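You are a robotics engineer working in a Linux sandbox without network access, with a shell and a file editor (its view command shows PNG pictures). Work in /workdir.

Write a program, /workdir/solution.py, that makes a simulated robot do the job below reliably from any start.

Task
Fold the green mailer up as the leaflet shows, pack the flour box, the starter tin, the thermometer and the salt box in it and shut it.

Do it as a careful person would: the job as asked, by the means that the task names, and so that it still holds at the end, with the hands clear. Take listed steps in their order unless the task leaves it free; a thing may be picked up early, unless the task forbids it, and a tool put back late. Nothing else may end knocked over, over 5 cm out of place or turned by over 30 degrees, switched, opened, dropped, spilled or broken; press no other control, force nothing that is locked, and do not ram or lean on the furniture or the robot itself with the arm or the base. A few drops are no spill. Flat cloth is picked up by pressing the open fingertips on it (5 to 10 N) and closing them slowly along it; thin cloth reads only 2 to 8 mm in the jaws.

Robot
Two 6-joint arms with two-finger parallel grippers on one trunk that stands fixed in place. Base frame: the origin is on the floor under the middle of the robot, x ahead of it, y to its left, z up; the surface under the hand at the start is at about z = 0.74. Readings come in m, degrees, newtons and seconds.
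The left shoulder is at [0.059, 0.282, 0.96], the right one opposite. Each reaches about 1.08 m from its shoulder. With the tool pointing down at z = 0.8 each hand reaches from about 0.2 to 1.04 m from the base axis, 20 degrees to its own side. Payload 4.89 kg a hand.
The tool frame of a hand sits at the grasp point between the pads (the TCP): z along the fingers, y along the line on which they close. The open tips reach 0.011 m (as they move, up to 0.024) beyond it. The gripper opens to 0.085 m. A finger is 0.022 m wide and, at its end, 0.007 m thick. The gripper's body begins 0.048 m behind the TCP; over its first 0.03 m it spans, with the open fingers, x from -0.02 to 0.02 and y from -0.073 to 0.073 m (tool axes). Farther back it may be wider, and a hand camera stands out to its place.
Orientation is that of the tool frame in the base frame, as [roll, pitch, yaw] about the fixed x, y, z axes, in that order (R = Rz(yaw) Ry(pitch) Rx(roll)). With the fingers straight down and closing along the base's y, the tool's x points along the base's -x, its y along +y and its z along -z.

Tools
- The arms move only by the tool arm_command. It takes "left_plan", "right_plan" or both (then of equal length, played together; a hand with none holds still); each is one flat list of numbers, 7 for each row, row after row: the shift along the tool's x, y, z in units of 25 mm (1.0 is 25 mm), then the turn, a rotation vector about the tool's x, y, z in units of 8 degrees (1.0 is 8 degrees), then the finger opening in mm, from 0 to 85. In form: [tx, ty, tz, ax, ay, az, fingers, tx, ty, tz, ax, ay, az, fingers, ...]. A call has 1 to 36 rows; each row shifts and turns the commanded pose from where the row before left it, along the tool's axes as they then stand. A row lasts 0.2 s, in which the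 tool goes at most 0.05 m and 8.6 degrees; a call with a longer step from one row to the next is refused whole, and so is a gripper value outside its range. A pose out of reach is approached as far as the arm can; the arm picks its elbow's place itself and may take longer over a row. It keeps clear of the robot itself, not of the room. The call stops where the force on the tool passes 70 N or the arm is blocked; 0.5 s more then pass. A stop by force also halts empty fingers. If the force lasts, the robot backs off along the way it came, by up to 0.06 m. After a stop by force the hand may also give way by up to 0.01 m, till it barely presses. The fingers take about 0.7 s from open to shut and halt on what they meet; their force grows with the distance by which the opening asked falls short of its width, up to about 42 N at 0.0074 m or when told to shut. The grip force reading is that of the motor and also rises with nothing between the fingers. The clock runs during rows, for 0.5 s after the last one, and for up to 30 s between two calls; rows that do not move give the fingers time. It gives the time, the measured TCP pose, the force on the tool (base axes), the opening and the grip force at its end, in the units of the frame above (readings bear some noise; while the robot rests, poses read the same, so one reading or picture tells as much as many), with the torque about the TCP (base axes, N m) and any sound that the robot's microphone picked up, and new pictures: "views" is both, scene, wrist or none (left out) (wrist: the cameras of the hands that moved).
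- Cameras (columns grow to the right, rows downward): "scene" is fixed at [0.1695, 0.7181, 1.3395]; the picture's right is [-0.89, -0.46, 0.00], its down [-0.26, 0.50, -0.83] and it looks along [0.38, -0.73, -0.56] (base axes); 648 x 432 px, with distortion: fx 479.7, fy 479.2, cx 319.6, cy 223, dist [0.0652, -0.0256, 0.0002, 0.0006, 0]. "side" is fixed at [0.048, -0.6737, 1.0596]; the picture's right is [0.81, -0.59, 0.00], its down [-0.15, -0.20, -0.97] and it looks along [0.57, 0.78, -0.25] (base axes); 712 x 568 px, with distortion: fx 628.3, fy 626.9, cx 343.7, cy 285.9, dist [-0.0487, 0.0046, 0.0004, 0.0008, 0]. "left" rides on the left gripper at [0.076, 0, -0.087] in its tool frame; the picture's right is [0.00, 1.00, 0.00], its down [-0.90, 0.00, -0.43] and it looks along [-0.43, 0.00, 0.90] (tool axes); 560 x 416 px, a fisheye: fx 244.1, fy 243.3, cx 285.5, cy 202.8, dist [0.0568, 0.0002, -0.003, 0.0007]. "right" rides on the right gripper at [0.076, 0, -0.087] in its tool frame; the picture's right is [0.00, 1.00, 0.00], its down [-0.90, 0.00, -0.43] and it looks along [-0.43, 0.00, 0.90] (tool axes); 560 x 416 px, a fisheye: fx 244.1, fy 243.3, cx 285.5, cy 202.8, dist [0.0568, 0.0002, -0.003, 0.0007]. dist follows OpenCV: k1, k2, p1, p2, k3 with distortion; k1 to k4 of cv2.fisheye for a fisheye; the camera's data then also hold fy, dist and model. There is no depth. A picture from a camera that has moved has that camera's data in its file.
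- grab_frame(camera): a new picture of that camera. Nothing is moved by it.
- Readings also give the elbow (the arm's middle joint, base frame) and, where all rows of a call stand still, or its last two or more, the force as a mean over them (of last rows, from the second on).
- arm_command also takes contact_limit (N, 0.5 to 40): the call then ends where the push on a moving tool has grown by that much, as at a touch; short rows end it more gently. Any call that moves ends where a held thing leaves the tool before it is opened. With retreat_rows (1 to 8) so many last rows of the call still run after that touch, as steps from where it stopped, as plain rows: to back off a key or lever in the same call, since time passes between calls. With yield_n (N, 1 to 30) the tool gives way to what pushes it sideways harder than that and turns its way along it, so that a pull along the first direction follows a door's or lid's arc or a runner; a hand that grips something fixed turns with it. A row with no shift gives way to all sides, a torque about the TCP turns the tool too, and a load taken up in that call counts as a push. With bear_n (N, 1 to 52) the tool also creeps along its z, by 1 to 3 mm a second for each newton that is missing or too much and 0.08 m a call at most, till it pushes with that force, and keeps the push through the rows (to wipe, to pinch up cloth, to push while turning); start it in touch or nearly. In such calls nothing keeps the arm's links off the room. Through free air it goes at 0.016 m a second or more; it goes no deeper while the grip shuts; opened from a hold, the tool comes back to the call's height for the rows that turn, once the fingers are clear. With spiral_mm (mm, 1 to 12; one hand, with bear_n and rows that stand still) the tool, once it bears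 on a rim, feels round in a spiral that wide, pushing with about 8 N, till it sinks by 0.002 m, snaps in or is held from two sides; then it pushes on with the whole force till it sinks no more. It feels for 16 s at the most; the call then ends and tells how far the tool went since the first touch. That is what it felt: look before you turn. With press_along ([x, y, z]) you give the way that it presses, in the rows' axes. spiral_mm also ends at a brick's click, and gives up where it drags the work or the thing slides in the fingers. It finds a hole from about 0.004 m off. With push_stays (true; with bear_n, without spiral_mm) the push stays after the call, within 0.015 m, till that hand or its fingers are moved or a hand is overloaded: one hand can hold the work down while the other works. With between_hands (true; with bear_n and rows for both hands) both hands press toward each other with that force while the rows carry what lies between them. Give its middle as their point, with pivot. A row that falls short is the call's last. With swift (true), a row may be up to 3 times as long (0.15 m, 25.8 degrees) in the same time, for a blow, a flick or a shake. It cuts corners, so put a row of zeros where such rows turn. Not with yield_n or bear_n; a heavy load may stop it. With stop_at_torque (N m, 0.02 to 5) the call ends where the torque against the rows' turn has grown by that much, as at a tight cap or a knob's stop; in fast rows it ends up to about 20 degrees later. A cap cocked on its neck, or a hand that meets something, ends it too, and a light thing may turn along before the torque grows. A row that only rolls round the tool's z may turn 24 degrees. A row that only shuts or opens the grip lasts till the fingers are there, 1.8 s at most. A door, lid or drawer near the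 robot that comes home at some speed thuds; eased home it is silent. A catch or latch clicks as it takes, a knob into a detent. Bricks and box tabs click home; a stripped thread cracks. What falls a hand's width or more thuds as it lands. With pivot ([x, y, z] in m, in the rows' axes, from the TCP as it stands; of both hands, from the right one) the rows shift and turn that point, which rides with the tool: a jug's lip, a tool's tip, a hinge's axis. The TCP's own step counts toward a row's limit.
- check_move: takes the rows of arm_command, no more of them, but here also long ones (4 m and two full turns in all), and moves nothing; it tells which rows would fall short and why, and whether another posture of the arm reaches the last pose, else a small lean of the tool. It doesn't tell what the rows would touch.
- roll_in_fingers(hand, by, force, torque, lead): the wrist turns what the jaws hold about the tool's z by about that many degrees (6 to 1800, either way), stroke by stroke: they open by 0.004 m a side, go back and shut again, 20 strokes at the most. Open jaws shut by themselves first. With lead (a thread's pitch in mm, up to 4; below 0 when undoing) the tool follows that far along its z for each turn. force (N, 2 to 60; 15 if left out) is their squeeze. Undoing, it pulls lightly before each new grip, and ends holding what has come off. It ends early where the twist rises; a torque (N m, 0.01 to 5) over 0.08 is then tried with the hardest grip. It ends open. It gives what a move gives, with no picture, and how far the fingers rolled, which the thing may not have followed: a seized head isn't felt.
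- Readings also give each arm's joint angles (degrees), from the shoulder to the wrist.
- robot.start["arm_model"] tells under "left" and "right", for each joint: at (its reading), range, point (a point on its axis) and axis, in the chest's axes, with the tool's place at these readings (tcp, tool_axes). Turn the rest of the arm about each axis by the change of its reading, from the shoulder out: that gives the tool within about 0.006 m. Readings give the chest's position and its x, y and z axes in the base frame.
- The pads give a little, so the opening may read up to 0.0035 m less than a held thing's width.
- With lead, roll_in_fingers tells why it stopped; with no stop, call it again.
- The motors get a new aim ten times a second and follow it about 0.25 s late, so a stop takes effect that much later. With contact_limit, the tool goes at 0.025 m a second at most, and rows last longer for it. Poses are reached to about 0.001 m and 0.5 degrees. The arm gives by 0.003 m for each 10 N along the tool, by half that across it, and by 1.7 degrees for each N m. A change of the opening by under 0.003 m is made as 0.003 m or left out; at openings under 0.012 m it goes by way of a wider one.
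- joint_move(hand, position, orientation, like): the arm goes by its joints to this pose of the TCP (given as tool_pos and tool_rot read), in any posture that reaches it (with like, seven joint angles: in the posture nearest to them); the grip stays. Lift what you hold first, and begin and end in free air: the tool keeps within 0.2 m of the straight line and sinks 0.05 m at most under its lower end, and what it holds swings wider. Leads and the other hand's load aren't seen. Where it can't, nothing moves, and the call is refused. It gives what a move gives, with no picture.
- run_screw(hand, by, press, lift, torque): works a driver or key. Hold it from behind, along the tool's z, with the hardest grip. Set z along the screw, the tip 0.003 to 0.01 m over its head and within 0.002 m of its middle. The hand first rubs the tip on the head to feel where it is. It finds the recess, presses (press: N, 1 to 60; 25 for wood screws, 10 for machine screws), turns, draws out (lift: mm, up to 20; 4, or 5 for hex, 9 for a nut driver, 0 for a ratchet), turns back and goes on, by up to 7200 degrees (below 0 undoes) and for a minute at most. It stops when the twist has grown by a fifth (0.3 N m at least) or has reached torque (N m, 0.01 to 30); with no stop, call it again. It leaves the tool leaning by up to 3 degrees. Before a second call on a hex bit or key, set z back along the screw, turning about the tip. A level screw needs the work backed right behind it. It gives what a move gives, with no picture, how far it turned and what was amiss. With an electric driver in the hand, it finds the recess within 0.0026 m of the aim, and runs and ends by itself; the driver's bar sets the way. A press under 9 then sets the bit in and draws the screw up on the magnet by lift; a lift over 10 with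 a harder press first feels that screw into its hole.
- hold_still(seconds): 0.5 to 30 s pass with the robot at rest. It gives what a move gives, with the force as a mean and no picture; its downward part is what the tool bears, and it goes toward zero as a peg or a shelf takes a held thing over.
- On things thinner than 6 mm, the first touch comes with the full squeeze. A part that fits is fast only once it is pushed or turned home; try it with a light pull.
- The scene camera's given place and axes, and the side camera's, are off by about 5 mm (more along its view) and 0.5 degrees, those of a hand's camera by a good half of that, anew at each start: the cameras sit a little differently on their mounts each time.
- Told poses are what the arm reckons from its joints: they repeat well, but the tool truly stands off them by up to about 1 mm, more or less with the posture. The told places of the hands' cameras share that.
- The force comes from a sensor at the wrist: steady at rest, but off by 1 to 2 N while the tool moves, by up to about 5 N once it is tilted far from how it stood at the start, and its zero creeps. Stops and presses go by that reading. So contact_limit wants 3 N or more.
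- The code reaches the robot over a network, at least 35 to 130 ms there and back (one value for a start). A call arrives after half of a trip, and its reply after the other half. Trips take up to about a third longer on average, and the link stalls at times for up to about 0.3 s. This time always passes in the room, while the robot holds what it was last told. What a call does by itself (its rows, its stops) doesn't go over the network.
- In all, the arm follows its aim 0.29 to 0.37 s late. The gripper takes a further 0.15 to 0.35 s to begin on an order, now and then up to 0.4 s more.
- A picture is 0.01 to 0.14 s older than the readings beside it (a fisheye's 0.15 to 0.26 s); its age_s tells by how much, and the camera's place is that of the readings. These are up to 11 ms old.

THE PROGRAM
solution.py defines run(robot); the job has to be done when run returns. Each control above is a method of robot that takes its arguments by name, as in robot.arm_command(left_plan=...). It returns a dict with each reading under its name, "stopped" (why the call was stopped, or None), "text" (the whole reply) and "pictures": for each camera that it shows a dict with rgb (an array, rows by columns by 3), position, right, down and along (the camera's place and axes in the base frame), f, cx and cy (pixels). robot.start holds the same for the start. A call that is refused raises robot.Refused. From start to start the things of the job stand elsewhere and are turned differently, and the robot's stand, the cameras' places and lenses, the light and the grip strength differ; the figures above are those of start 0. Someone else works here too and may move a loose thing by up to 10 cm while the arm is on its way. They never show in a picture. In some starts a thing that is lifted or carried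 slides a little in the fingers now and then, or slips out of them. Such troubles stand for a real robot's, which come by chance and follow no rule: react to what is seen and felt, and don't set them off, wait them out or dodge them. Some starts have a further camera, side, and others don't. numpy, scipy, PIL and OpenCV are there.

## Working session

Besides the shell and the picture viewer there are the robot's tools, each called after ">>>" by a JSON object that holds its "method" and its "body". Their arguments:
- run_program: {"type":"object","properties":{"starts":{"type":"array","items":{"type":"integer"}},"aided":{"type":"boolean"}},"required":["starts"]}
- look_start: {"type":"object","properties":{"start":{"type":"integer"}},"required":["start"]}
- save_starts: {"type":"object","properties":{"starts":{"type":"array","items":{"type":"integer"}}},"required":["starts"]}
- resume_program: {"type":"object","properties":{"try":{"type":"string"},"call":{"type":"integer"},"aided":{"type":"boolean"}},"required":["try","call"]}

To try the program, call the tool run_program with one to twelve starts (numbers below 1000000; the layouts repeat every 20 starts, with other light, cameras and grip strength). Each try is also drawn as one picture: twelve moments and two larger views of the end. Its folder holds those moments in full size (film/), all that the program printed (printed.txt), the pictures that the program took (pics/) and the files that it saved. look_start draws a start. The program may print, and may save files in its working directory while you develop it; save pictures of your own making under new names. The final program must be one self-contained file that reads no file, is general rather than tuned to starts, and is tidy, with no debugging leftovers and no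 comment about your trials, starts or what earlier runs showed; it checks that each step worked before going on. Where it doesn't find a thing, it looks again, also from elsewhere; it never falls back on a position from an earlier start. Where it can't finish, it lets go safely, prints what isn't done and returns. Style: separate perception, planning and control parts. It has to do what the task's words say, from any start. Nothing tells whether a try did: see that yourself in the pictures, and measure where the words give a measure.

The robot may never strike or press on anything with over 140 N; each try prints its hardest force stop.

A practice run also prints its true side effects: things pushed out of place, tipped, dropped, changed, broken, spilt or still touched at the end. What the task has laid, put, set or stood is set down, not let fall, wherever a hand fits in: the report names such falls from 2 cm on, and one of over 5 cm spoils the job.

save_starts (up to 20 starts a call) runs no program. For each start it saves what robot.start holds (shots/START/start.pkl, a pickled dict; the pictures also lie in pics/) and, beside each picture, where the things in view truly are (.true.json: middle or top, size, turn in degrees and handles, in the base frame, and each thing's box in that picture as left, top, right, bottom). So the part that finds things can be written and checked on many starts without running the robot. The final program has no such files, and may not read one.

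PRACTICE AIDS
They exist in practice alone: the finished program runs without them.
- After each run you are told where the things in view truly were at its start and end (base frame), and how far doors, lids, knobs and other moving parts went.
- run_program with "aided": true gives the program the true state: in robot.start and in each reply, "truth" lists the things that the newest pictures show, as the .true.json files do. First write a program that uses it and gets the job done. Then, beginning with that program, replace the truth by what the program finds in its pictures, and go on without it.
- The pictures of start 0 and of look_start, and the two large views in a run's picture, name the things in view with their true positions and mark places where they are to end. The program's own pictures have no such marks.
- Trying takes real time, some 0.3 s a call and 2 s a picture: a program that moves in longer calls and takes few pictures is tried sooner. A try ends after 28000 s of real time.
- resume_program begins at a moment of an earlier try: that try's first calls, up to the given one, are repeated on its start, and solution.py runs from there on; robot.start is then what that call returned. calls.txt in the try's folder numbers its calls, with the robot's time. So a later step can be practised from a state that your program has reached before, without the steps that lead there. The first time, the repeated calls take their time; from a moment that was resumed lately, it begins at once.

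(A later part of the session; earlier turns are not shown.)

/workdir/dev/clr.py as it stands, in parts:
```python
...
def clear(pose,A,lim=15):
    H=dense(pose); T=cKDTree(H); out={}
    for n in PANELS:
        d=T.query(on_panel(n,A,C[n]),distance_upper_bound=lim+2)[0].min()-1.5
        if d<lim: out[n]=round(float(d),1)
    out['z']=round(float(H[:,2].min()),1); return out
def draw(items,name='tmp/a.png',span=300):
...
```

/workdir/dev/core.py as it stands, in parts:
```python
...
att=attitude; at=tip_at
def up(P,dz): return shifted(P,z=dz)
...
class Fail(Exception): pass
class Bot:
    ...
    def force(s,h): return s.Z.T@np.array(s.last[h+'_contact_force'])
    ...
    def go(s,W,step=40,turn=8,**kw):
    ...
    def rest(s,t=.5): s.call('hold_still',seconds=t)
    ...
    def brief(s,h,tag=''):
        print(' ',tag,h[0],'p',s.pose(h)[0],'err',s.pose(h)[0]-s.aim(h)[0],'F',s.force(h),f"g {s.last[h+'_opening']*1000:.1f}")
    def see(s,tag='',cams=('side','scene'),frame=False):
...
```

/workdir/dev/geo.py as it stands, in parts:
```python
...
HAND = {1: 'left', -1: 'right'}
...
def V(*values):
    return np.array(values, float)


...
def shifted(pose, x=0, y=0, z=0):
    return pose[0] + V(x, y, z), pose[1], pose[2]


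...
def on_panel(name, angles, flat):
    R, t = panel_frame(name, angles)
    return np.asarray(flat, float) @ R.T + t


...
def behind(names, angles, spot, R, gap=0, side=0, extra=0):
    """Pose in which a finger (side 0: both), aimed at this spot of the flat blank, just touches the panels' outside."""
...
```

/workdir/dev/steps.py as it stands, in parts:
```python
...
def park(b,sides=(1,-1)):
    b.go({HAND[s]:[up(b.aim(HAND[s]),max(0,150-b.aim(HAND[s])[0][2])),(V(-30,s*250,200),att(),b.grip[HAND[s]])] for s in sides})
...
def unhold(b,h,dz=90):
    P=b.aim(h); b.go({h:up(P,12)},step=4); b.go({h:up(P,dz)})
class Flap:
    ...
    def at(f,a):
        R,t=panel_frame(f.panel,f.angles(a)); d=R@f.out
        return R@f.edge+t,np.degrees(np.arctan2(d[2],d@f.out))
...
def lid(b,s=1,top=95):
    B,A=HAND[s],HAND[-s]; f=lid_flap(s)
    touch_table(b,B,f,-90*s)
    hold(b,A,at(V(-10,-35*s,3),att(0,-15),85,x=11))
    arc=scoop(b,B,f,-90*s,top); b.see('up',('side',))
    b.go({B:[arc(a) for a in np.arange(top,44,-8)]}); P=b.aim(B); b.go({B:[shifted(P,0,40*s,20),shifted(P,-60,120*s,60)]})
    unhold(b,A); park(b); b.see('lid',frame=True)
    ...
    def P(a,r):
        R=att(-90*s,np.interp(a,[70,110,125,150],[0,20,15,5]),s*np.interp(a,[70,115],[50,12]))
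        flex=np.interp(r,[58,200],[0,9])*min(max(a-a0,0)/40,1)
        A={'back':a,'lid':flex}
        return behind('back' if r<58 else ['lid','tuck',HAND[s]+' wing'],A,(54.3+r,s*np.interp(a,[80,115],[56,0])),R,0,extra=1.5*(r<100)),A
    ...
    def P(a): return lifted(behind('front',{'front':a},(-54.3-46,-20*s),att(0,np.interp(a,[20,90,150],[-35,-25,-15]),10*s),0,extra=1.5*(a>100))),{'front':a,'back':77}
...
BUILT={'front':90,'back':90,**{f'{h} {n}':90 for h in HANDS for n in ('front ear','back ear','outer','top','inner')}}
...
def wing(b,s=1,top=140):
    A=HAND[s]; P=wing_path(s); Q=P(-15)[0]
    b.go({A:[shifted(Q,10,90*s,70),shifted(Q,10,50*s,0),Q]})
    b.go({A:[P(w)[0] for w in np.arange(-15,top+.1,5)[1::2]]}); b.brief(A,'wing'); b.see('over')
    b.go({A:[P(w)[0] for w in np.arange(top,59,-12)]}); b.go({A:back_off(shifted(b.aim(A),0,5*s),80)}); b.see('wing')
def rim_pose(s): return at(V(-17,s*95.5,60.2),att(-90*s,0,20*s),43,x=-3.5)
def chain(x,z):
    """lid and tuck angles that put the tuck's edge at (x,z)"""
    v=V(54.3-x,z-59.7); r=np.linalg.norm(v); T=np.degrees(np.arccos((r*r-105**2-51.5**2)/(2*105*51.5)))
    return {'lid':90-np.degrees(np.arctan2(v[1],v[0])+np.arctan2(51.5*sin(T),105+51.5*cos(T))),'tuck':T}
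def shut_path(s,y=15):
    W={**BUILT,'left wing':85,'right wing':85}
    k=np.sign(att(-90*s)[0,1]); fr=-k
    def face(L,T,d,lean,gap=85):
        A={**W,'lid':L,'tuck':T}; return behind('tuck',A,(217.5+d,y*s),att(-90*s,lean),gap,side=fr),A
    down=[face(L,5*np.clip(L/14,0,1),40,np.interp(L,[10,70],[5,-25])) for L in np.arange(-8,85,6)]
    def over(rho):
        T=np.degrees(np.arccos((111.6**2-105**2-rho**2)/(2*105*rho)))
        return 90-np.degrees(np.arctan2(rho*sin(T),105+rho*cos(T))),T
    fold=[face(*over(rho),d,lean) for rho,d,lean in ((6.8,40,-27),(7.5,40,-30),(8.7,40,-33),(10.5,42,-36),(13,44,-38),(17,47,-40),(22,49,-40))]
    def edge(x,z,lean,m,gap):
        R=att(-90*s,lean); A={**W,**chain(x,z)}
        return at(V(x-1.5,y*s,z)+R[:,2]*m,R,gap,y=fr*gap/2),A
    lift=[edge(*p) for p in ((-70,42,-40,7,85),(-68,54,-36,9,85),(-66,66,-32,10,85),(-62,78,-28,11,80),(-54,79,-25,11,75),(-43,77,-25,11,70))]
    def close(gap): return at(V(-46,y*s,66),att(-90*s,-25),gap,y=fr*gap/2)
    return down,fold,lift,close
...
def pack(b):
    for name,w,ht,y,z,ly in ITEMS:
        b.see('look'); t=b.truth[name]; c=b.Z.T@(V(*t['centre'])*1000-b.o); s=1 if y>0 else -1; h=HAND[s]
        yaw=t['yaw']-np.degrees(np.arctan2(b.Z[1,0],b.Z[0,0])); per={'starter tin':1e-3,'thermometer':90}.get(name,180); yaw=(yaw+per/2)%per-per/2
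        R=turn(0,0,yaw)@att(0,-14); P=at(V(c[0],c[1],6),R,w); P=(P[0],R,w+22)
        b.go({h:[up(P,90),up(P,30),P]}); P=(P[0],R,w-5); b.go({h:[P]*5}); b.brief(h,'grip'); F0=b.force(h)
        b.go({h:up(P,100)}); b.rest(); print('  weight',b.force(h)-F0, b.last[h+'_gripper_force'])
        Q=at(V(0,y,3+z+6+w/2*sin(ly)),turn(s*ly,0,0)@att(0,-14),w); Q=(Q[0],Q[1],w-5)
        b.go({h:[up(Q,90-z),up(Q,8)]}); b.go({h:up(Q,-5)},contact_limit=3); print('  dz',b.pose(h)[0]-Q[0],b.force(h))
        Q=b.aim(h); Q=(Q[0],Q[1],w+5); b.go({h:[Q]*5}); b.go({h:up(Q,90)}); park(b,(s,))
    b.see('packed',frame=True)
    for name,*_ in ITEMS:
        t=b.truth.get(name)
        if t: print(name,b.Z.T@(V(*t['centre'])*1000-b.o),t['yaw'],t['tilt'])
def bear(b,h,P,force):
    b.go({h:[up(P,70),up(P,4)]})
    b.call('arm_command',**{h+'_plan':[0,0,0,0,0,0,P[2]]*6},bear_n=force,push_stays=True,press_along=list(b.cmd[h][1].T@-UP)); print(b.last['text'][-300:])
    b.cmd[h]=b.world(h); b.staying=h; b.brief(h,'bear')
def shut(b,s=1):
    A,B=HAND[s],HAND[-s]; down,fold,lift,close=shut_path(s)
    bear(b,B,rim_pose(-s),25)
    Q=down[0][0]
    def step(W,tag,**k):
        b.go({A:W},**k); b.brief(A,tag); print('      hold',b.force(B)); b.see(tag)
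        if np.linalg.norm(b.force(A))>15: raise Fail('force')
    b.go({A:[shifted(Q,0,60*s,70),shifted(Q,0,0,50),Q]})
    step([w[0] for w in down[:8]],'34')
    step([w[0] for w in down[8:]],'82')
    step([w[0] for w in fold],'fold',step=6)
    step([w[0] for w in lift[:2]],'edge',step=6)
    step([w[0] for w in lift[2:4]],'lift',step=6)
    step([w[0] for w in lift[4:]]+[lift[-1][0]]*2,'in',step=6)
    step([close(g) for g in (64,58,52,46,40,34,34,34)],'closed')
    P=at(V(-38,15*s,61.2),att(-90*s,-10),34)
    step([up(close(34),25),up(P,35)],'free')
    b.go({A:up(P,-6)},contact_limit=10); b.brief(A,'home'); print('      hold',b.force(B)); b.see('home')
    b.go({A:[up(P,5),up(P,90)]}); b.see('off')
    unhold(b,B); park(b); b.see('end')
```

View /workdir/tmp/a.png

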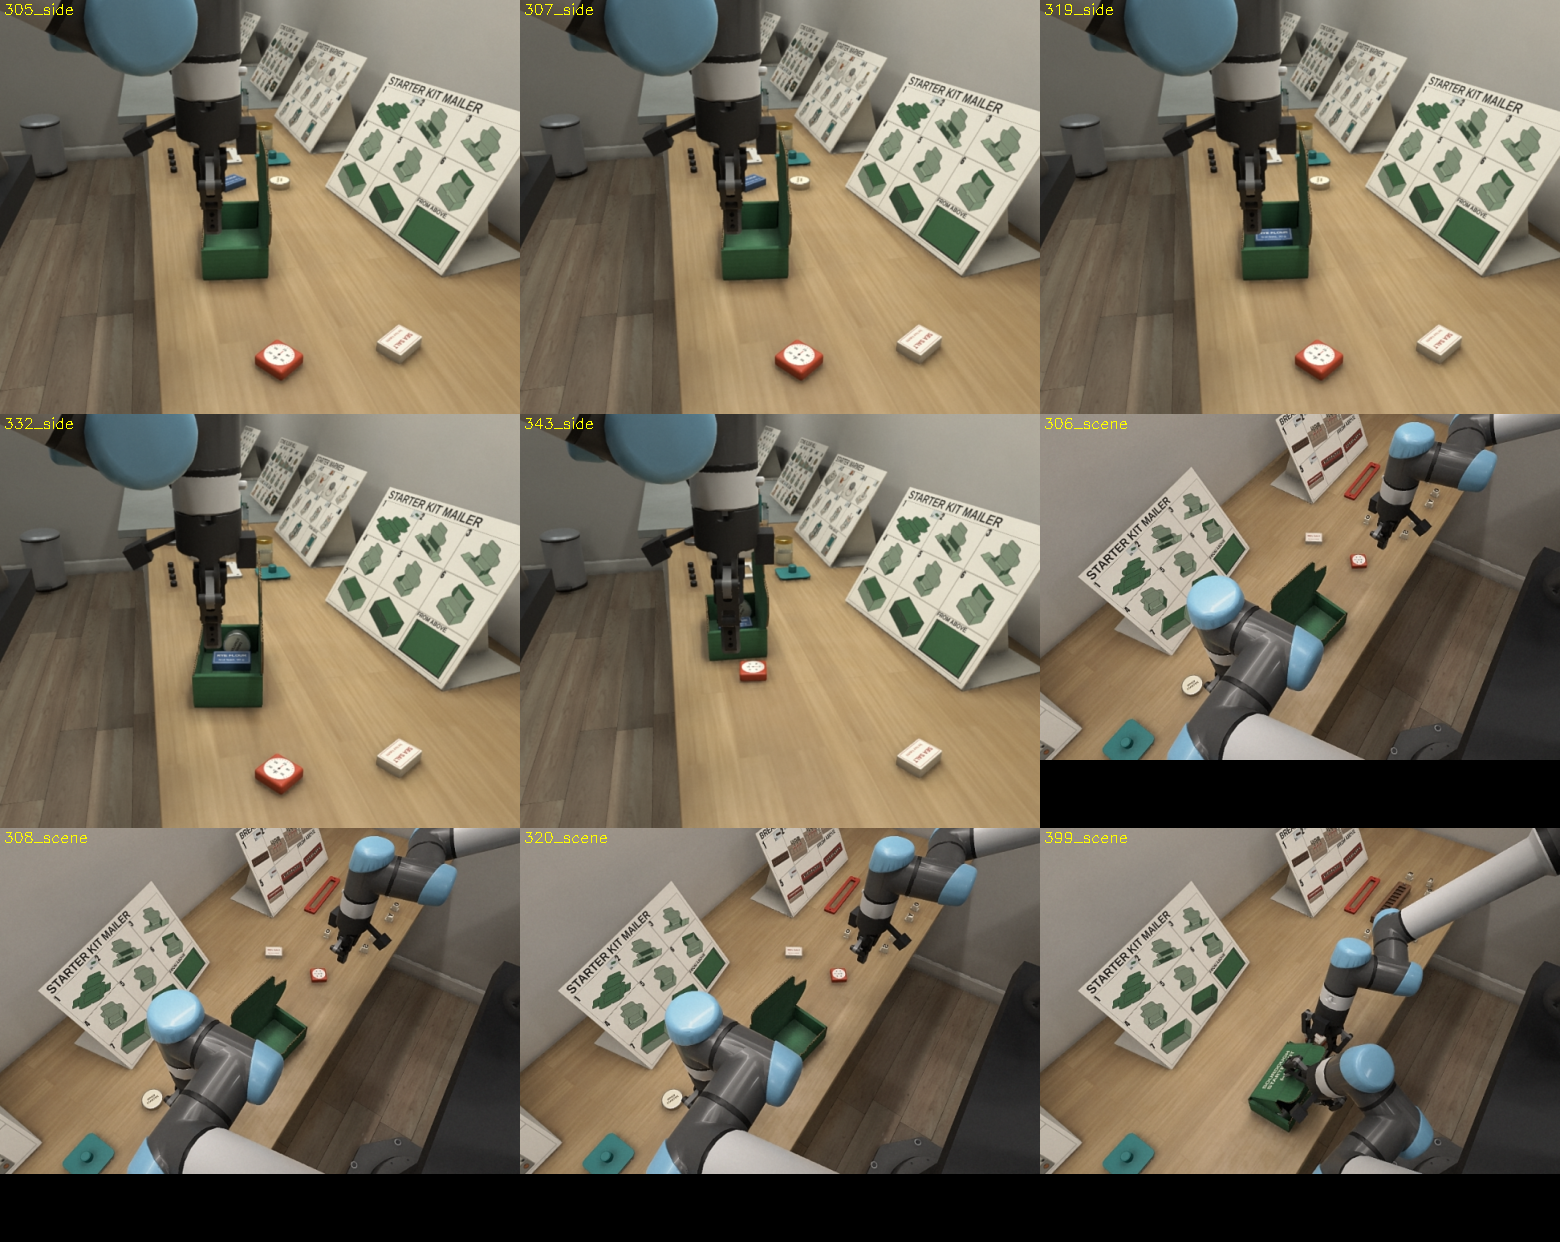

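```bash
cd /workdir; grep -E "^\[" runs/027*/printed.txt | cut -c1-130; grep -E "^\[" runs/028*/printed.txt | cut -c1-150 | head -12;  python3 dev/sheet.py 033 3 520 'side#-3,-2:150,150,450,400' 'scene#-3,-2:220,180,440,380' 'film/*11*'
```

```text
[2] t60 start:  | d [595.3  66. ] -5.9 z 0.741 tilt 0
[6] t71 ready: L=0.5 | d [-0.   0.2] 0.0 z 0.742 tilt 0
[8] t75 116: B=110 L=7.6 T=1.9 | d [-0.1  0. ] -0.0 z 0.743 tilt 1
[10] t78 128: B=126 L=1.4 | d [-0.1  0. ] -0.0 z 0.742 tilt 0
[13] t81 over: B=138 L=1.3 lbe=-4.2 rbe=-4.2 | d [-0.4  0.3] -0.1 z 0.742 tilt 0
[16] t84 over: F=26 B=142 L=1.2 rbe=-12 | d [-1.  0.] 0.1 z 0.741 tilt 0
[19] t86 over: F=26 B=147 L=1.2 lbe=-25 rbe=-25 | d [-1.  0.] 0.1 z 0.741 tilt 0
[22] t89 over: F=26 B=152 L=1.2 lbe=-41 rbe=-41 | d [-1.3  0. ] 0.2 z 0.741 tilt 0
[25] t92 over: F=26 B=162 L=1.2 lbe=-75 rbe=-75 | d [-1.3  0. ] 0.2 z 0.741 tilt 0
[29] t99 back: F=26 B=95 rbe=-37 | d [-1.3  0. ] 0.2 z 0.742 tilt 0
[32] t107 132: F=127 B=95 L=1.0 rbe=-37 | d [ 4.4 -0.5] -1.2 z 0.742 tilt 0
[35] t110 over: F=136 B=95 L=1.0 rbe=-37 | d [ 4.4 -0.5] -1.2 z 0.742 tilt 0
[38] t113 over: F=142 B=95 L=1.0 lfe=-10 rfe=-10 rbe=-37 | d [ 5.7 -0.4] -1.3 z 0.741 tilt 0
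[41] t115 over: F=147 B=94 L=1.0 lfe=-24 rfe=-24 rbe=-37 | d [ 6.7 -0.8] -1.9 z 0.741 tilt 0
[44] t118 over: F=153 B=94 L=1.0 lfe=-42 rfe=-42 rbe=-37 | d [ 8.1 -0.7] -2.2 z 0.741 tilt 0
[47] t121 over: F=161 B=94 L=1.0 lfe=-71 rfe=-71 rbe=-37 | d [ 8.1 -0.7] -2.2 z 0.741 tilt 0
[52] t142 front2: F=97 L=1.0 lfe=-42 rfe=-42 rbe=-37 | d [ 8.1 -0.7] -2.2 z 0.742 tilt 0
[54] t145 ready: lbe=-85 rfe=-42 rbe=-37 | d [ 7.8 -0.9] -2.1 z 0.742 tilt 0
[58] t151 over: B=89 lfe=-42 lbe=-42 rfe=-42 | d [ 7.6 -0.8] -2.1 z 0.742 tilt 0
[62] t155 back ear: rfe=-42 rbe=-37 | d [ 7.8 -0.9] -2.1 z 0.742 tilt 0
[64] t158 ready: F=97 lfe=-42 rfe=-42 rbe=-37 | d [ 7.8 -1.1] -2.0 z 0.742 tilt 0
[68] t164 over: F=81 lfe=164 rfe=-42 rbe=-37 | d [ 7.6 -1.8] -1.9 z 0.742 tilt 0
[72] t168 front ear: lfe=90 rfe=-42 rbe=-37 | d [ 7.9 -1.7] -2.1 z 0.742 tilt 0
[2] t142 start: F=97 L=1.0 lfe=-42 rfe=-42 rbe=-37 | d [603.3  64.5] -8.1 z 0.742 tilt 0
[7] t148 free: lfe=-42 rfe=-42 | d [-0.3 -0.2] 0.1 z 0.742 tilt 0
[11] t155 pinched: F=90 B=93 L=1.0 lfe=-42 rfe=-42 rbe=-37 | d [-0.7  0.1] -0.1 z 0.742 tilt 0
[14] t164 over: F=90 B=82 lfe=-42 lbe=146 rfe=-42 | d [ 0.7 -1.4] -0.7 z 0.742 tilt 0
[17] t168 back ear: F=90 B=80 lbe=75 rfe=-42 | d [-0.1 -0.1] 0.1 z 0.742 tilt 0
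[20] t177 over: F=90 B=80 lfe=152 lbe=75 rfe=-42 | d [-0.4 -0.8] 0.0 z 0.742 tilt 0
[23] t180 front ear: F=90 B=80 lfe=78 rfe=-42 rbe=-36 | d [-0.3 -0. ] 0.0 z 0.742 tilt 0
[26] t183 rolled: F=92 B=82 L=0.9 rfe=-43 rbe=-35 ro=11 | d [-0.7 -3.6] -0.0 z 0.766 tilt 13
[30] t185 down: F=90 B=82 lfe=79 lbe=75 rfe=-42 lo=17 lt=7.8 li=6.6 | d [-1.1 -0.3] 0.1 z 0.742 tilt 1
[33] t189 90: F=90 B=80 lfe=89 lbe=89 rfe=-42 lo=88 lt=7.9 li=7.1 | d [-1.  -0.5] 0.0 z 0.742 tilt 0
[36] t192 flat: F=90 L=0.9 lfe=90 lbe=90 rfe=-42 lo=90 lt=63 li=29 | d [-1.  -0.6] -0.0 z 0.742 tilt 0
[39] t194 45: F=90 B=82 lfe=90 lbe=90 rfe=-42 lo=90 lt=67 li=72 | d [-1.3 -0.3] 0.0 z 0.742 tilt 0
```

View /workdir/tmp/a.png

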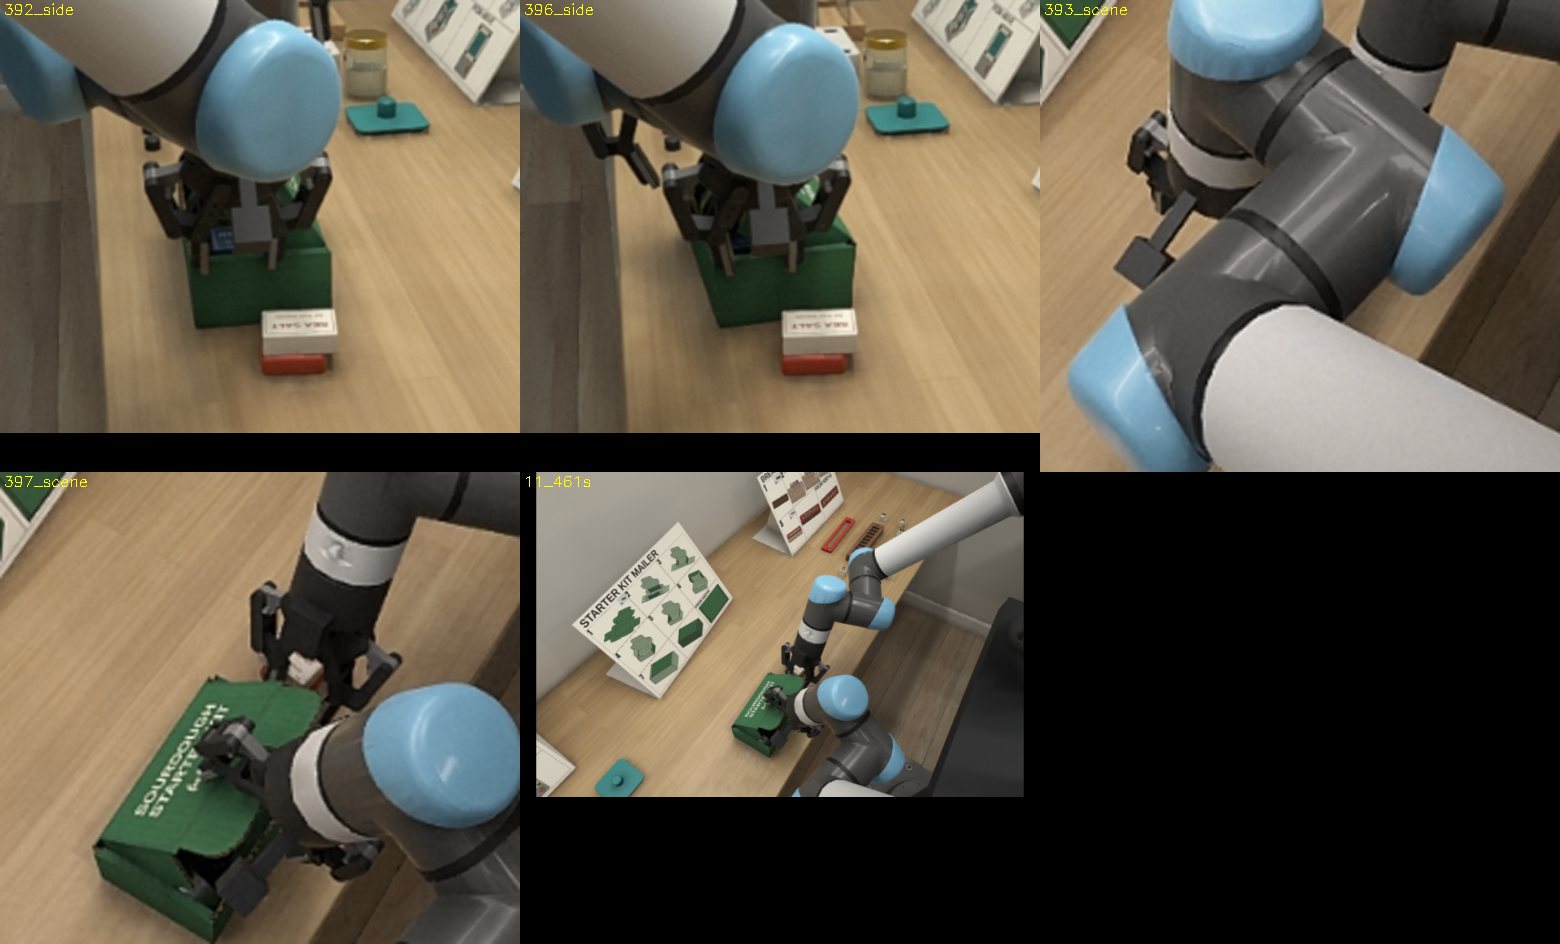

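```bash
cd /workdir; python3 - <<'E'
s=open('dev/steps.py').read()
s=s.replace("b.go({h:[up(Q,90-z),up(Q,8)]});","b.go({h:[(V(P[0][0],s*max(abs(P[0][1]),260),110),R,w-5),(V(-10,s*260,110),Q[1],w-5),up(Q,80-z),up(Q,8)]});")
s=s.replace("b.go({h:up(Q,90)}); park(b,(s,))","b.go({h:up(Q,90)}); b.go({h:(V(-30,s*260,140),att(),Q[2])})")
s=s.replace("b.brief(A,'wing'); b.see('over')","b.brief(A,'wing'); b.rest(12); b.see('over')")
s=s.replace("""    step([w[0] for w in down[:8]],'34')
    step([w[0] for w in down[8:]],'82')
""","""    step([w[0] for w in down[:8]],'34')
    for k in (8,10,12,14): step([w[0] for w in down[k:k+2]],str(k*6-2))
""")
s=s.replace("down=[face(L,5*np.clip(L/14,0,1),40,np.interp(L,[10,70],[5,-25]))","down=[face(L,5*np.clip(L/14,0,1),np.interp(L,[60,82],[25,38]),np.interp(L,[10,70],[8,-25]))")
open('dev/steps.py','w').write(s)
E
./mk
```

```text
(no output)
```

>>> {"method": "resume_program", "body": {"try": "031_start8", "call": 261, "aided": true}}

```text
start 8: the program ran to its end; ended at 514 s after 131 calls; force stops 0; side effects: none; picture: runs/034_start8/film.png
truly, at the start (base frame, m): green mailer middle [0.596, 0.07, 0.741], turned -94.0 degrees; flour box middle [0.644, 0.379, 0.748], turned 33.0 degrees; green mailer inside top [0.6, 0.069, 0.743], turned -94.0 degrees; starter tin middle [0.761, 0.351, 0.749], turned -107.0 degrees; thermometer middle [0.61, -0.239, 0.748], turned -54.0 degrees; salt box middle [0.779, -0.243, 0.748], turned -149.0 degrees; green mailer left inner wall middle [0.609, 0.256, 0.741], turned to 0.0 degrees (shut 90.0, open 0.0); post cap middle [0.517, 0.504, 0.746], turned -90.0 degrees; warmer lid middle [0.787, 0.53, 0.755], turned -90.0 degrees; green mailer left wall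 top middle [0.607, 0.224, 0.741], turned to 0.0 degrees (shut 90.0, open 0.0); top frame middle [0.642, 0.585, 0.744], turned -90.0 degrees; post cap middle [0.517, 0.556, 0.746], turned -90.0 degrees; green mailer left outer wall middle [0.605, 0.192, 0.741], turned to -0.0 degrees (shut 90.0, open 0.0); green mailer right inner wall middle [0.583, -0.116, 0.741], turned to 0.0 degrees (shut 90.0, open 0.0); green mailer left back ear middle [0.685, 0.177, 0.741], turned to 0.0 degrees (shut 90.0, open 0.0); green mailer right wall top middle [0.585, -0.085, 0.741], turned to 0.0 degrees (shut 90.0, open 0.0)
truly, at the end (base frame, m): green mailer middle [0.603, 0.064, 0.741], turned -98.0 degrees; flour box middle [0.609, 0.096, 0.751], turned -8.0 degrees; green mailer inside top [0.607, 0.063, 0.743], turned -98.0 degrees; starter tin middle [0.607, 0.098, 0.769], turned -110.0 degrees; thermometer middle [0.599, 0.032, 0.751], turned -98.0 degrees; salt box middle [0.779, -0.242, 0.748], turned -149.0 degrees; green mailer right lid wing middle [0.59, -0.014, 0.814], turned to 97.2 degrees (shut 90.0, open 0.0); green mailer right wall top middle [0.59, -0.025, 0.8], turned to 88.0 degrees (shut 90.0, open 0.0); green mailer left lid wing middle [0.613, 0.141, 0.814], turned to 100.6 degrees (shut 90.0, open 0.0); green mailer left wall top middle [0.617, 0.153, 0.799], turned to 92.5 degrees (shut 90.0, open 0.0); green mailer right outer wall middle [0.59, -0.029, 0.771], turned to 89.5 degrees (shut 90.0, open 0.0); green mailer left outer wall middle [0.617, 0.156, 0.771], turned to 89.5 degrees (shut 90.0, open 0.0); green mailer right inner wall middle [0.591, -0.022, 0.771], turned to 91.2 degrees (shut 90.0, open 0.0); green mailer right back ear middle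 [0.62, -0.03, 0.769], turned to 89.5 degrees (shut 90.0, open 0.0); green mailer tuck flap middle [0.548, 0.072, 0.866], turned to 24.2 degrees (shut 90.0, open 0.0); green mailer lid middle [0.614, 0.062, 0.83], turned to 52.9 degrees (shut 90.0, open 0.0)
truly, parts that move: green mailer left inner wall turns from 90 (shut) to 0 (open) degrees: 0 at the start, 0 to 86.8 on the way, 86.8 at the end; green mailer left wall top turns from 90 (shut) to 0 (open) degrees: 0 at the start, 0 to 93 on the way, 92.5 at the end; green mailer left outer wall turns from 90 (shut) to 0 (open) degrees: -0 at the start, -0 to 89.5 on the way, 89.5 at the end; green mailer right inner wall turns from 90 (shut) to 0 (open) degrees: 0 at the start, 0 to 91.3 on the way, 91.2 at the end; green mailer left back ear turns from 90 (shut) to 0 (open) degrees: 0 at the start, 0 to 89.5 on the way, 89.5 at the end; green mailer right wall top turns from 90 (shut) to 0 (open) degrees: 0 at the start, 0 to 88.1 on the way, 88 at the end; green mailer left lid wing turns from 90 (shut) to 0 (open) degrees: 1 at the start, 1 to 168.5 on the way, 100.6 at the end; green mailer right lid wing turns from 90 (shut) to 0 (open) degrees: -0 at the start, -0 to 165.7 on the way, 97.2 at the end
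.3  0.1] 0.1 z 0.741 tilt 0
  58 l p [-16.9  14.9 157.1] err [-1.7 -0.1  1.5] F [0.2 0.9 0.5] g 84.8
      hold [-1.5 -2.7 23.9]
[95] t486 58: F=90 L=56 T=3.1 rbe=90 lt=93 ro=90 rt=88 ri=91 lw=101 rw=97 | d [ 0. -0.] 0.0 z 0.741 tilt 0
  70 l p [-37.2  14.9 138.1] err [-0.8 -0.1  1.1] F [-0.6  0.7  0.1] g 85.2
      hold [-1.5 -2.5 24. ]
[98] t488 70: F=90 L=68 T=3.0 rbe=90 lt=93 ro=90 rt=88 ri=91 lw=101 rw=97 | d [ 0. -0.] 0.0 z 0.741 tilt 0
  82 l p [-51.2  15.1 109.9] err [-0.6  0.1  0.7] F [0.5 1.1 0.5] g 84.8
      hold [-1.7 -2.6 24.3]
[101] t489 82: F=90 L=80 T=2.9 rbe=90 lt=93 ro=90 rt=88 ri=91 lw=101 rw=97 | d [ 0. -0.] 0.0 z 0.741 tilt 0
  fold l p [-46.4  15.   74.9] err [-3.6 -0.   0.5] F [-8.   3.   1.7] g 85.6
      hold [ 0.1 -3.5 23. ]
[104] t492 fold: F=91 L=86 T=51 rbe=90 lt=93 ro=90 rt=88 ri=91 lw=101 rw=97 | d [2.5 0.2] -1.0 z 0.741 tilt 0
  edge l p [-39.3  14.6  81.8] err [-2.8 -0.4  0.9] F [-4.8  1.3  0.4] g 85.2
      hold [ 0.  -3.7 23.2]
[107] t494 edge: F=91 L=87 T=42 rbe=90 lt=93 ro=90 rt=88 ri=91 lw=101 rw=97 | d [ 3.4 -0.1] -1.2 z 0.741 tilt 0
  lift l p [-30.3  14.9  99.7] err [-1.  -0.1  0.8] F [-1.3  0.5 -0.3] g 80.4
      hold [ 0.4 -4.3 25.5]
[110] t496 lift: F=91 L=83 T=27 rbe=90 lt=92 ro=90 rt=88 ri=91 lw=101 rw=97 | d [ 3.7 -0.1] -1.3 z 0.741 tilt 0
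  in l p [-15.5  15.   97.6] err [-0.3 -0.   0.7] F [-1.3  0.9  0.1] g 70.4
      hold [ 0.5 -4.1 25.3]
[113] t498 in: F=91 L=87 T=24 rbe=90 lt=92 ro=90 rt=88 ri=91 lw=101 rw=97 | d [ 3.7 -0.1] -1.3 z 0.741 tilt 0
  closed l p [-41.2  14.8  94.9] err [-0.7 -0.2  0.5] F [0.1 1.  0.6] g 34.4
      hold [ 0.5 -4.4 25.5]
[116] t500 closed: F=91 L=86 T=24 rbe=90 lt=92 ro=90 rt=88 ri=91 lw=101 rw=97 | d [ 3.7 -0.1] -1.3 z 0.741 tilt 0
  free l p [-41.8  14.6 119.6] err [ 0.2 -0.4  0.3] F [-0.1  0.2 -0.1] g 34.8
      hold [ 0.7 -4.1 24.4]
[119] t502 free: F=91 L=70 T=24 rbe=90 lt=92 ro=90 rt=88 ri=91 lw=101 rw=97 | d [ 3.7 -0.1] -1.3 z 0.741 tilt 0
  home l p [-42.5  14.9  84.9] err [0. 0. 0.] F [-0.2  1.2  1.6] g 34.8
      hold [ 0.7 -4.1 25.6]
[122] t504 home: F=91 L=87 T=27 rbe=90 lt=92 ro=90 rt=88 ri=91 lw=101 rw=97 | d [3.7 0.2] -1.2 z 0.741 tilt 0
[125] t506 off: F=91 B=91 L=53 T=24 rbe=90 ro=90 rt=88 ri=91 lw=101 rw=97 | d [3.6 0.2] -1.3 z 0.741 tilt 0
[126] stopped in row 3 (right hand): the held thing left the tool; the commanded pose is now the measured one
[131] t514 end: lbe=90 rbe=90 lo=90 lt=92 li=87 ro=90 rt=88 ri=91 lw=101 rw=97 | d [3.3 0.4] -1.4 z 0.741 tilt 0
```

```bash
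cd /workdir; head -48 runs/034*/printed.txt | cut -c1-170 | grep -v "^right_\|^chest"; python3 dev/sheet.py 034 3 520 'side#4:150,150,450,450' 'scene#-9,-8,-7,-6:220,180,440,380' 'side#-1:150,150,450,400'
```

```text
[2] t321 start: lbe=90 rbe=90 lo=90 lt=93 li=86 ro=90 rt=88 ri=91 | d [600.7  65.3] -7.8 z 0.741 tilt 0
[4] t321 look: lbe=90 rbe=90 lo=90 lt=93 li=86 ro=90 rt=88 ri=91 | d [0. 0.] 0.0 z 0.741 tilt 0
  grip l p [ -3.6 312.5  27.3] err [ 0.1 -0.7  0. ] F [-0.1 -0.  -0.4] g 46.0
  weight [-0.6 -0.4 -0.7] 20.5
  dz [ 0.7 -0.2 -0.3] [0.2 0.4 0.3]
[15] t339 look: lbe=90 lo=90 lt=93 li=86 ro=90 rt=88 ri=91 | d [0. 0.] 0.0 z 0.741 tilt 0
  grip l p [115.9 304.6  27.1] err [ 1.  -0.3  0.6] F [-0.   0.3  0.1] g 50.8
  weight [-0.3  0.1 -1.1] 21.2
  dz [ 0.7 -1.   0. ] [-0.4  0.  -1. ]
[26] t357 look: lbe=90 lo=90 lt=93 li=86 ro=90 rt=88 ri=91 | d [0. 0.] 0.0 z 0.741 tilt 0
  grip r p [  46.9 -304.3   26.7] err [-0.  -0.4 -0.3] F [-0.1 -0.5  1.9] g 48.0
  weight [ 0.3  0.1 -1.1] 22.0
  dz [0.6 0.3 2.7] [ 0.7 -0.   0.8]
[37] t375 look: lbe=90 rbe=90 lo=90 lt=93 li=86 ro=90 rt=88 ri=91 | d [0. 0.] 0.0 z 0.741 tilt 0
  grip r p [ 214.5 -284.6   29.7] err [0.3 0.1 1.4] F [ 0.  -0.1  1.6] g 38.0
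[40] stopped in row 3 (right hand): the held thing left the tool; the commanded pose is now the measured one
  weight [ 0.5 -0.6 -0.5] 0.1
  dz [ 0.6 -0.  -2.9] [ 0.4 -0.2  2. ]
[49] t395 packed: lbe=90 rbe=90 lo=90 lt=93 li=86 ro=90 rt=88 ri=91 | d [0. 0.] 0.0 z 0.741 tilt 0
flour box [ 0.8 33.1 11. ] -8.0 0
starter tin [-0.7 36.9 29. ] -108.0 0
thermometer [ -0.2 -32.7  11. ] -98.0 0
salt box [ 218.5 -280.2    8. ] -149.0 0
  pinch l p [-54.7  47.2  53.8] err [-0.4 -0.7 -0.7] F [0.8 1.4 1.8] g 2.8
[53] t401 pinched: F=90 B=89 L=1.0 lbe=90 lo=90 lt=93 li=86 rt=88 ri=91 | d [-0.9 -0.2] -0.2 z 0.742 tilt 0
  wing r p [ 38.7 -64.5 129.7] err [-0.7 -0.4  0. ] F [-0.9 -4.2  4.1] g 0.0
[58] t422 over: F=90 L=-3.7 lbe=90 rbe=90 lo=90 lt=93 li=86 rt=88 rw=166 | d [1.  0.9] 1.1 z 0.742 tilt 0
[62] t426 wing: F=90 B=89 L=-1.4 lbe=90 lo=90 lt=93 li=86 ri=91 rw=100 | d [0. 0.] 0.0 z 0.742 tilt 0
  pinch r p [-54.8 -47.9  55. ] err [-0.5 -0.1  0.5] F [ 0.3 -1.6  4.6] g 2.8
[69] t439 pinched: F=90 B=89 L=-1.1 rbe=90 lt=93 li=86 ro=90 rt=88 ri=91 rw=100 | d [-1.9 -0.2] -0.0 z 0.741 tilt 0
  wing l p [ 38.4  63.7 130. ] err [-1.  -0.4  0.3] F [-1.   3.5  2.1] g 0.0
[74] t460 over: F=90 L=-4.0 lbe=90 rbe=90 lt=93 ro=90 rt=88 ri=91 lw=168 | d [ 0.7 -1. ] -0.8 z 0.742 tilt 0
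[78] t464 wing: F=90 B=89 L=-1.4 rbe=90 li=86 ro=90 rt=88 ri=91 lw=101 rw=100 | d [-0.1  0.2] 0.1 z 0.742 tilt 0
[83] t471 wings: lbe=90 rbe=90 lo=90 lt=93 li=86 ro=90 rt=88 ri=91 lw=101 rw=97 | d [ 2.4 -0.9] 1.2 z 0.741 tilt 0
t_gripper_force: 5.2
right joints allow a turn about the tool's z of: [240.0, -110.0]
  bear r p [ -17.1 -106.    78.7] err [0. 0. 0.] F [-2.7 -1.9 24.6] g 44.8
  34 l p [ 26.9  15.3 185.9] err [-1.2  0.3  1.4] F [ 1.9 -0.4  0.1] g 84.8
      hold [-1.4 -2.3 23.7]
[89] t483 34: F=90 B=91 L=32 T=3.1 rbe=90 ro=90 rt=88 ri=91 lw=101 rw=97 | d [-0.3  0.1] 0.1 z 0.741 tilt 0
  46 l p [  3.7  15.3 173.8] err [-1.   0.3  1.6] F [1.6 0.6 0.7] g 85.2
      hold [-1.2 -2.6 23.7]
[92] t485 46: F=90 B=91 L=44 T=3.1 rbe=90 ro=90 rt=88 ri=91 lw=101 rw=97 | d [-0.3  0.1] 0.1 z 0.741 tilt 0
  58 l p [-16.9  14.9 157.1] err [-1.7 -0.1  1.5] F [0.2 0.9 0.5] g 84.8
```

View /workdir/tmp/a.png

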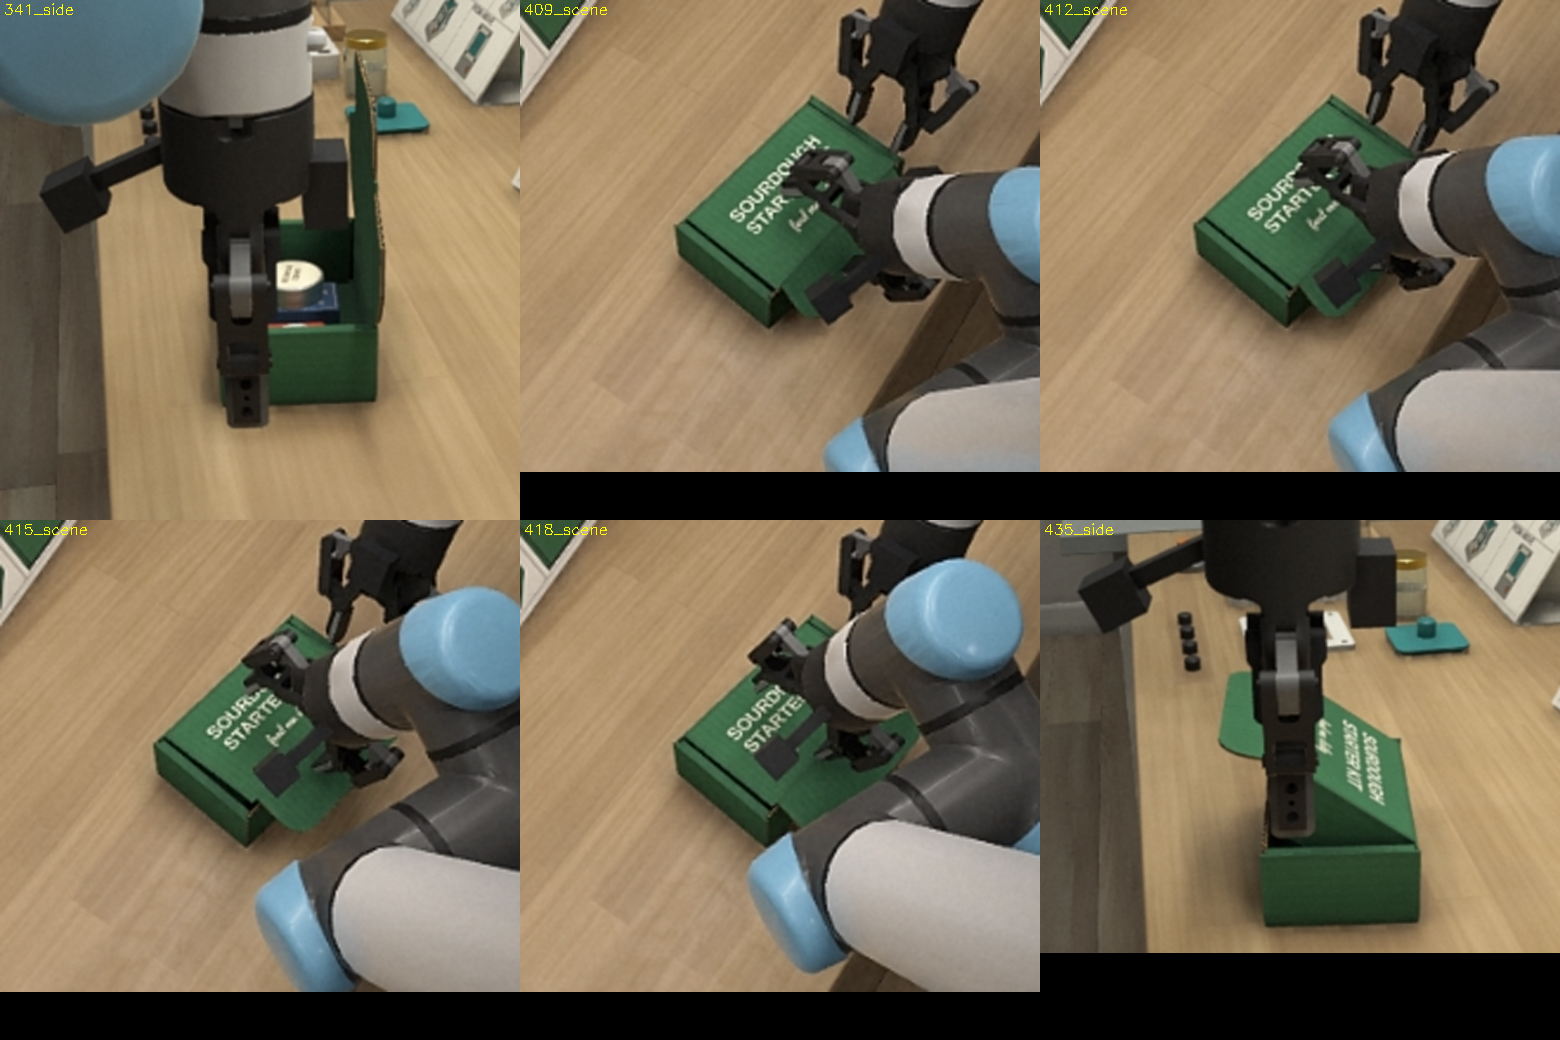

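```bash
cd /workdir
cat >> dev/steps.py <<'E'
def shut_path(s,y=15,gap=16):
    W={**BUILT,'left wing':98,'right wing':98}
    def face(L,T,d,lean,extra=0):
        A={**W,'lid':L,'tuck':T}; return behind('tuck',A,(217.5+d,y*s),att(0,lean),gap,extra=extra),A
    down=[face(L,3*np.clip(L/14,0,1),np.interp(L,[64,86],[30,46]),np.interp(L,[10,50],[15,0])) for L in np.arange(-10,87,6)]
    def edge(x,z,lean,m=14,give=1.5):
        R=att(0,lean); return at(V(x-1.5+give,y*s,z)+R[:,2]*m,R,gap,x=-11),{**W,**chain(x,z)}
    plough=[edge(*p) for p in ((-88,32,0),(-84,44,0),(-77,56,0),(-67,67,-3),(-56,74,-6))]
    def corner(L,T,d=32,lean=-25,give=1.7):
        A={**W,'lid':L,'tuck':T}; return at(on_panel('tuck',A,(217.5+d,y*s,give*np.clip((T-50)/50,0,1))),att(0,lean),gap,x=-11),A
    tuck=[corner(L,T,lean=l) for L,T,l in ((46,38,-35),(53,48,-35),(57,62,-33),(58,76,-30),(57,90,-27),(56,103,-25),(56,111,-25),(61,112,-25),(66,110,-25),(69,108,-25))]
    return down,plough,tuck
def shut(b,s=1):
    A,B=HAND[s],HAND[-s]; down,plough,tuck=shut_path(s)
    bear(b,B,rim_pose(-s),25)
    Q=down[0][0]
    def step(W,tag,**k):
        b.go({A:W},**k); b.brief(A,tag); b.see(tag,('scene',))
        if np.linalg.norm(b.force(A))>15: raise Fail('force')
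    b.go({A:[(V(-30,s*250,280),att(),16),shifted(Q,0,60*s,70),shifted(Q,0,0,50),Q]})
    step([w[0] for w in down],'86')
    step([plough[0][0]],'past',step=6)
    step([w[0] for w in plough[1:3]],'plough',step=6)
    step([w[0] for w in plough[3:]],'plough2',step=6)
    step([shifted(plough[-1][0],-25,0,30),shifted(plough[-1][0],-40,0,75)],'free',step=10)
    step([up(tuck[0][0],15)]+[w[0] for w in tuck[:4]],'76',step=6)
    step([w[0] for w in tuck[4:7]],'111',step=6)
    step([w[0] for w in tuck[7:]],'in',step=6)
    P=at(V(-36,15*s,61.2),att(0,-10),16)
    step([shifted(tuck[-1][0],-12,0,3),shifted(tuck[-1][0],-12,0,55),up(P,55)],'free')
    step([up(P,20),up(P,-4)],'home',step=6); b.rest(10)
    b.go({A:[up(P,5),up(P,90)]}); b.see('off')
    unhold(b,B); park(b); b.see('end'); b.rest(20); b.see('later')
E
sed -i 's/; print(b.last\[.text.\]\[-300:\])//' dev/steps.py
cat > dev/m.py <<'E'
def main(b):
    b.grip={'left':0,'right':36}
    b.see('start',frame=True)
    shut(b,1)
E
./mk; sed -n 342,346p runs/034*/calls.txt; python3 - <<'E'
import sys; sys.path.insert(0,'/workdir/dev'); sys.path.insert(0,'/workdir')
from clr import *
d,p,t=shut_path(1)
for w in d[::4]+p+t[::2]+t[-1:]: print(w[0][0],round(w[1]['lid']),round(w[1]['tuck']),on_panel('tuck',w[1],(269,0,1.5)),clear(*w,8))
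draw([((w[0],rim_pose(-1)),w[1]) for w in (p[0],p[-1],t[-1])],span=200)
E
```

```text
342 470.9 s arm_command
343 471.0 s grab_frame
344 471.1 s grab_frame
345 474.6 s arm_command
346 477.1 s arm_command
[ 96.3  15.  214.1] -10 0 [ 81.5   0.  213.8] {'tuck': 0.2, 'z': 187.6}
[ 36.3  15.  217.3] 14 3 [ 13.8   0.  210.8] {'tuck': 0.1, 'z': 190.9}
[-21.2  15.  195.5] 38 3 [-44.1   0.  181.3] {'tuck': 0.0, 'z': 170.3}
[-63.   15.  151.7] 62 3 [-85.1   0.  130.8] {'tuck': 0.0, 'z': 127.2}
[-96.4  15.   93.8] 86 3 [-101.9    0.    67.9] {'tuck': -0.1, 'z': 69.3}
[-99.   15.   42.5] 86 47 [-88.   0.  32.] {'tuck': -0.9, 'z': 18.0}
[-95.   15.   54.5] 78 58 [-84.   0.  44.] {'tuck': -0.9, 'z': 30.0}
[-88.   15.   66.5] 70 71 [-77.   0.  56.] {'tuck': -0.9, 'z': 42.0}
[-78.5  15.   76.9] 62 84 [-67.   0.  67.] {'tuck': -0.9, 'z': 51.9}
[-68.   15.   83.3] 55 97 [-56.   0.  74.] {'front': -1.1, 'tuck': -0.9, 'z': 57.8}
[-75.9  15.  151.2] 46 38 [-72.4   0.  138. ] {'tuck': -1.2, 'z': 124.9}
[-84.8  15.  116.9] 57 62 [-78.8   0.   91.9] {'tuck': -1.2, 'z': 90.3}
[-72.2  15.  106.9] 57 90 [-61.8   0.   73.7] {'tuck': -1.3, 'z': 80.1}
[-60.1  15.  104.7] 56 111 [-44.3   0.   68.2] {'tuck': -1.3, 'z': 77.9}
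[-64.  15.  88.] 66 110 [-45.2   0.   51. ] {'front': 3.8, 'tuck': -1.3, 'z': 61.2}
[-65.5  15.   82.9] 69 108 [-46.4   0.   45.9] {'front': -0.2, 'tuck': -1.3, 'z': 56.1}
```

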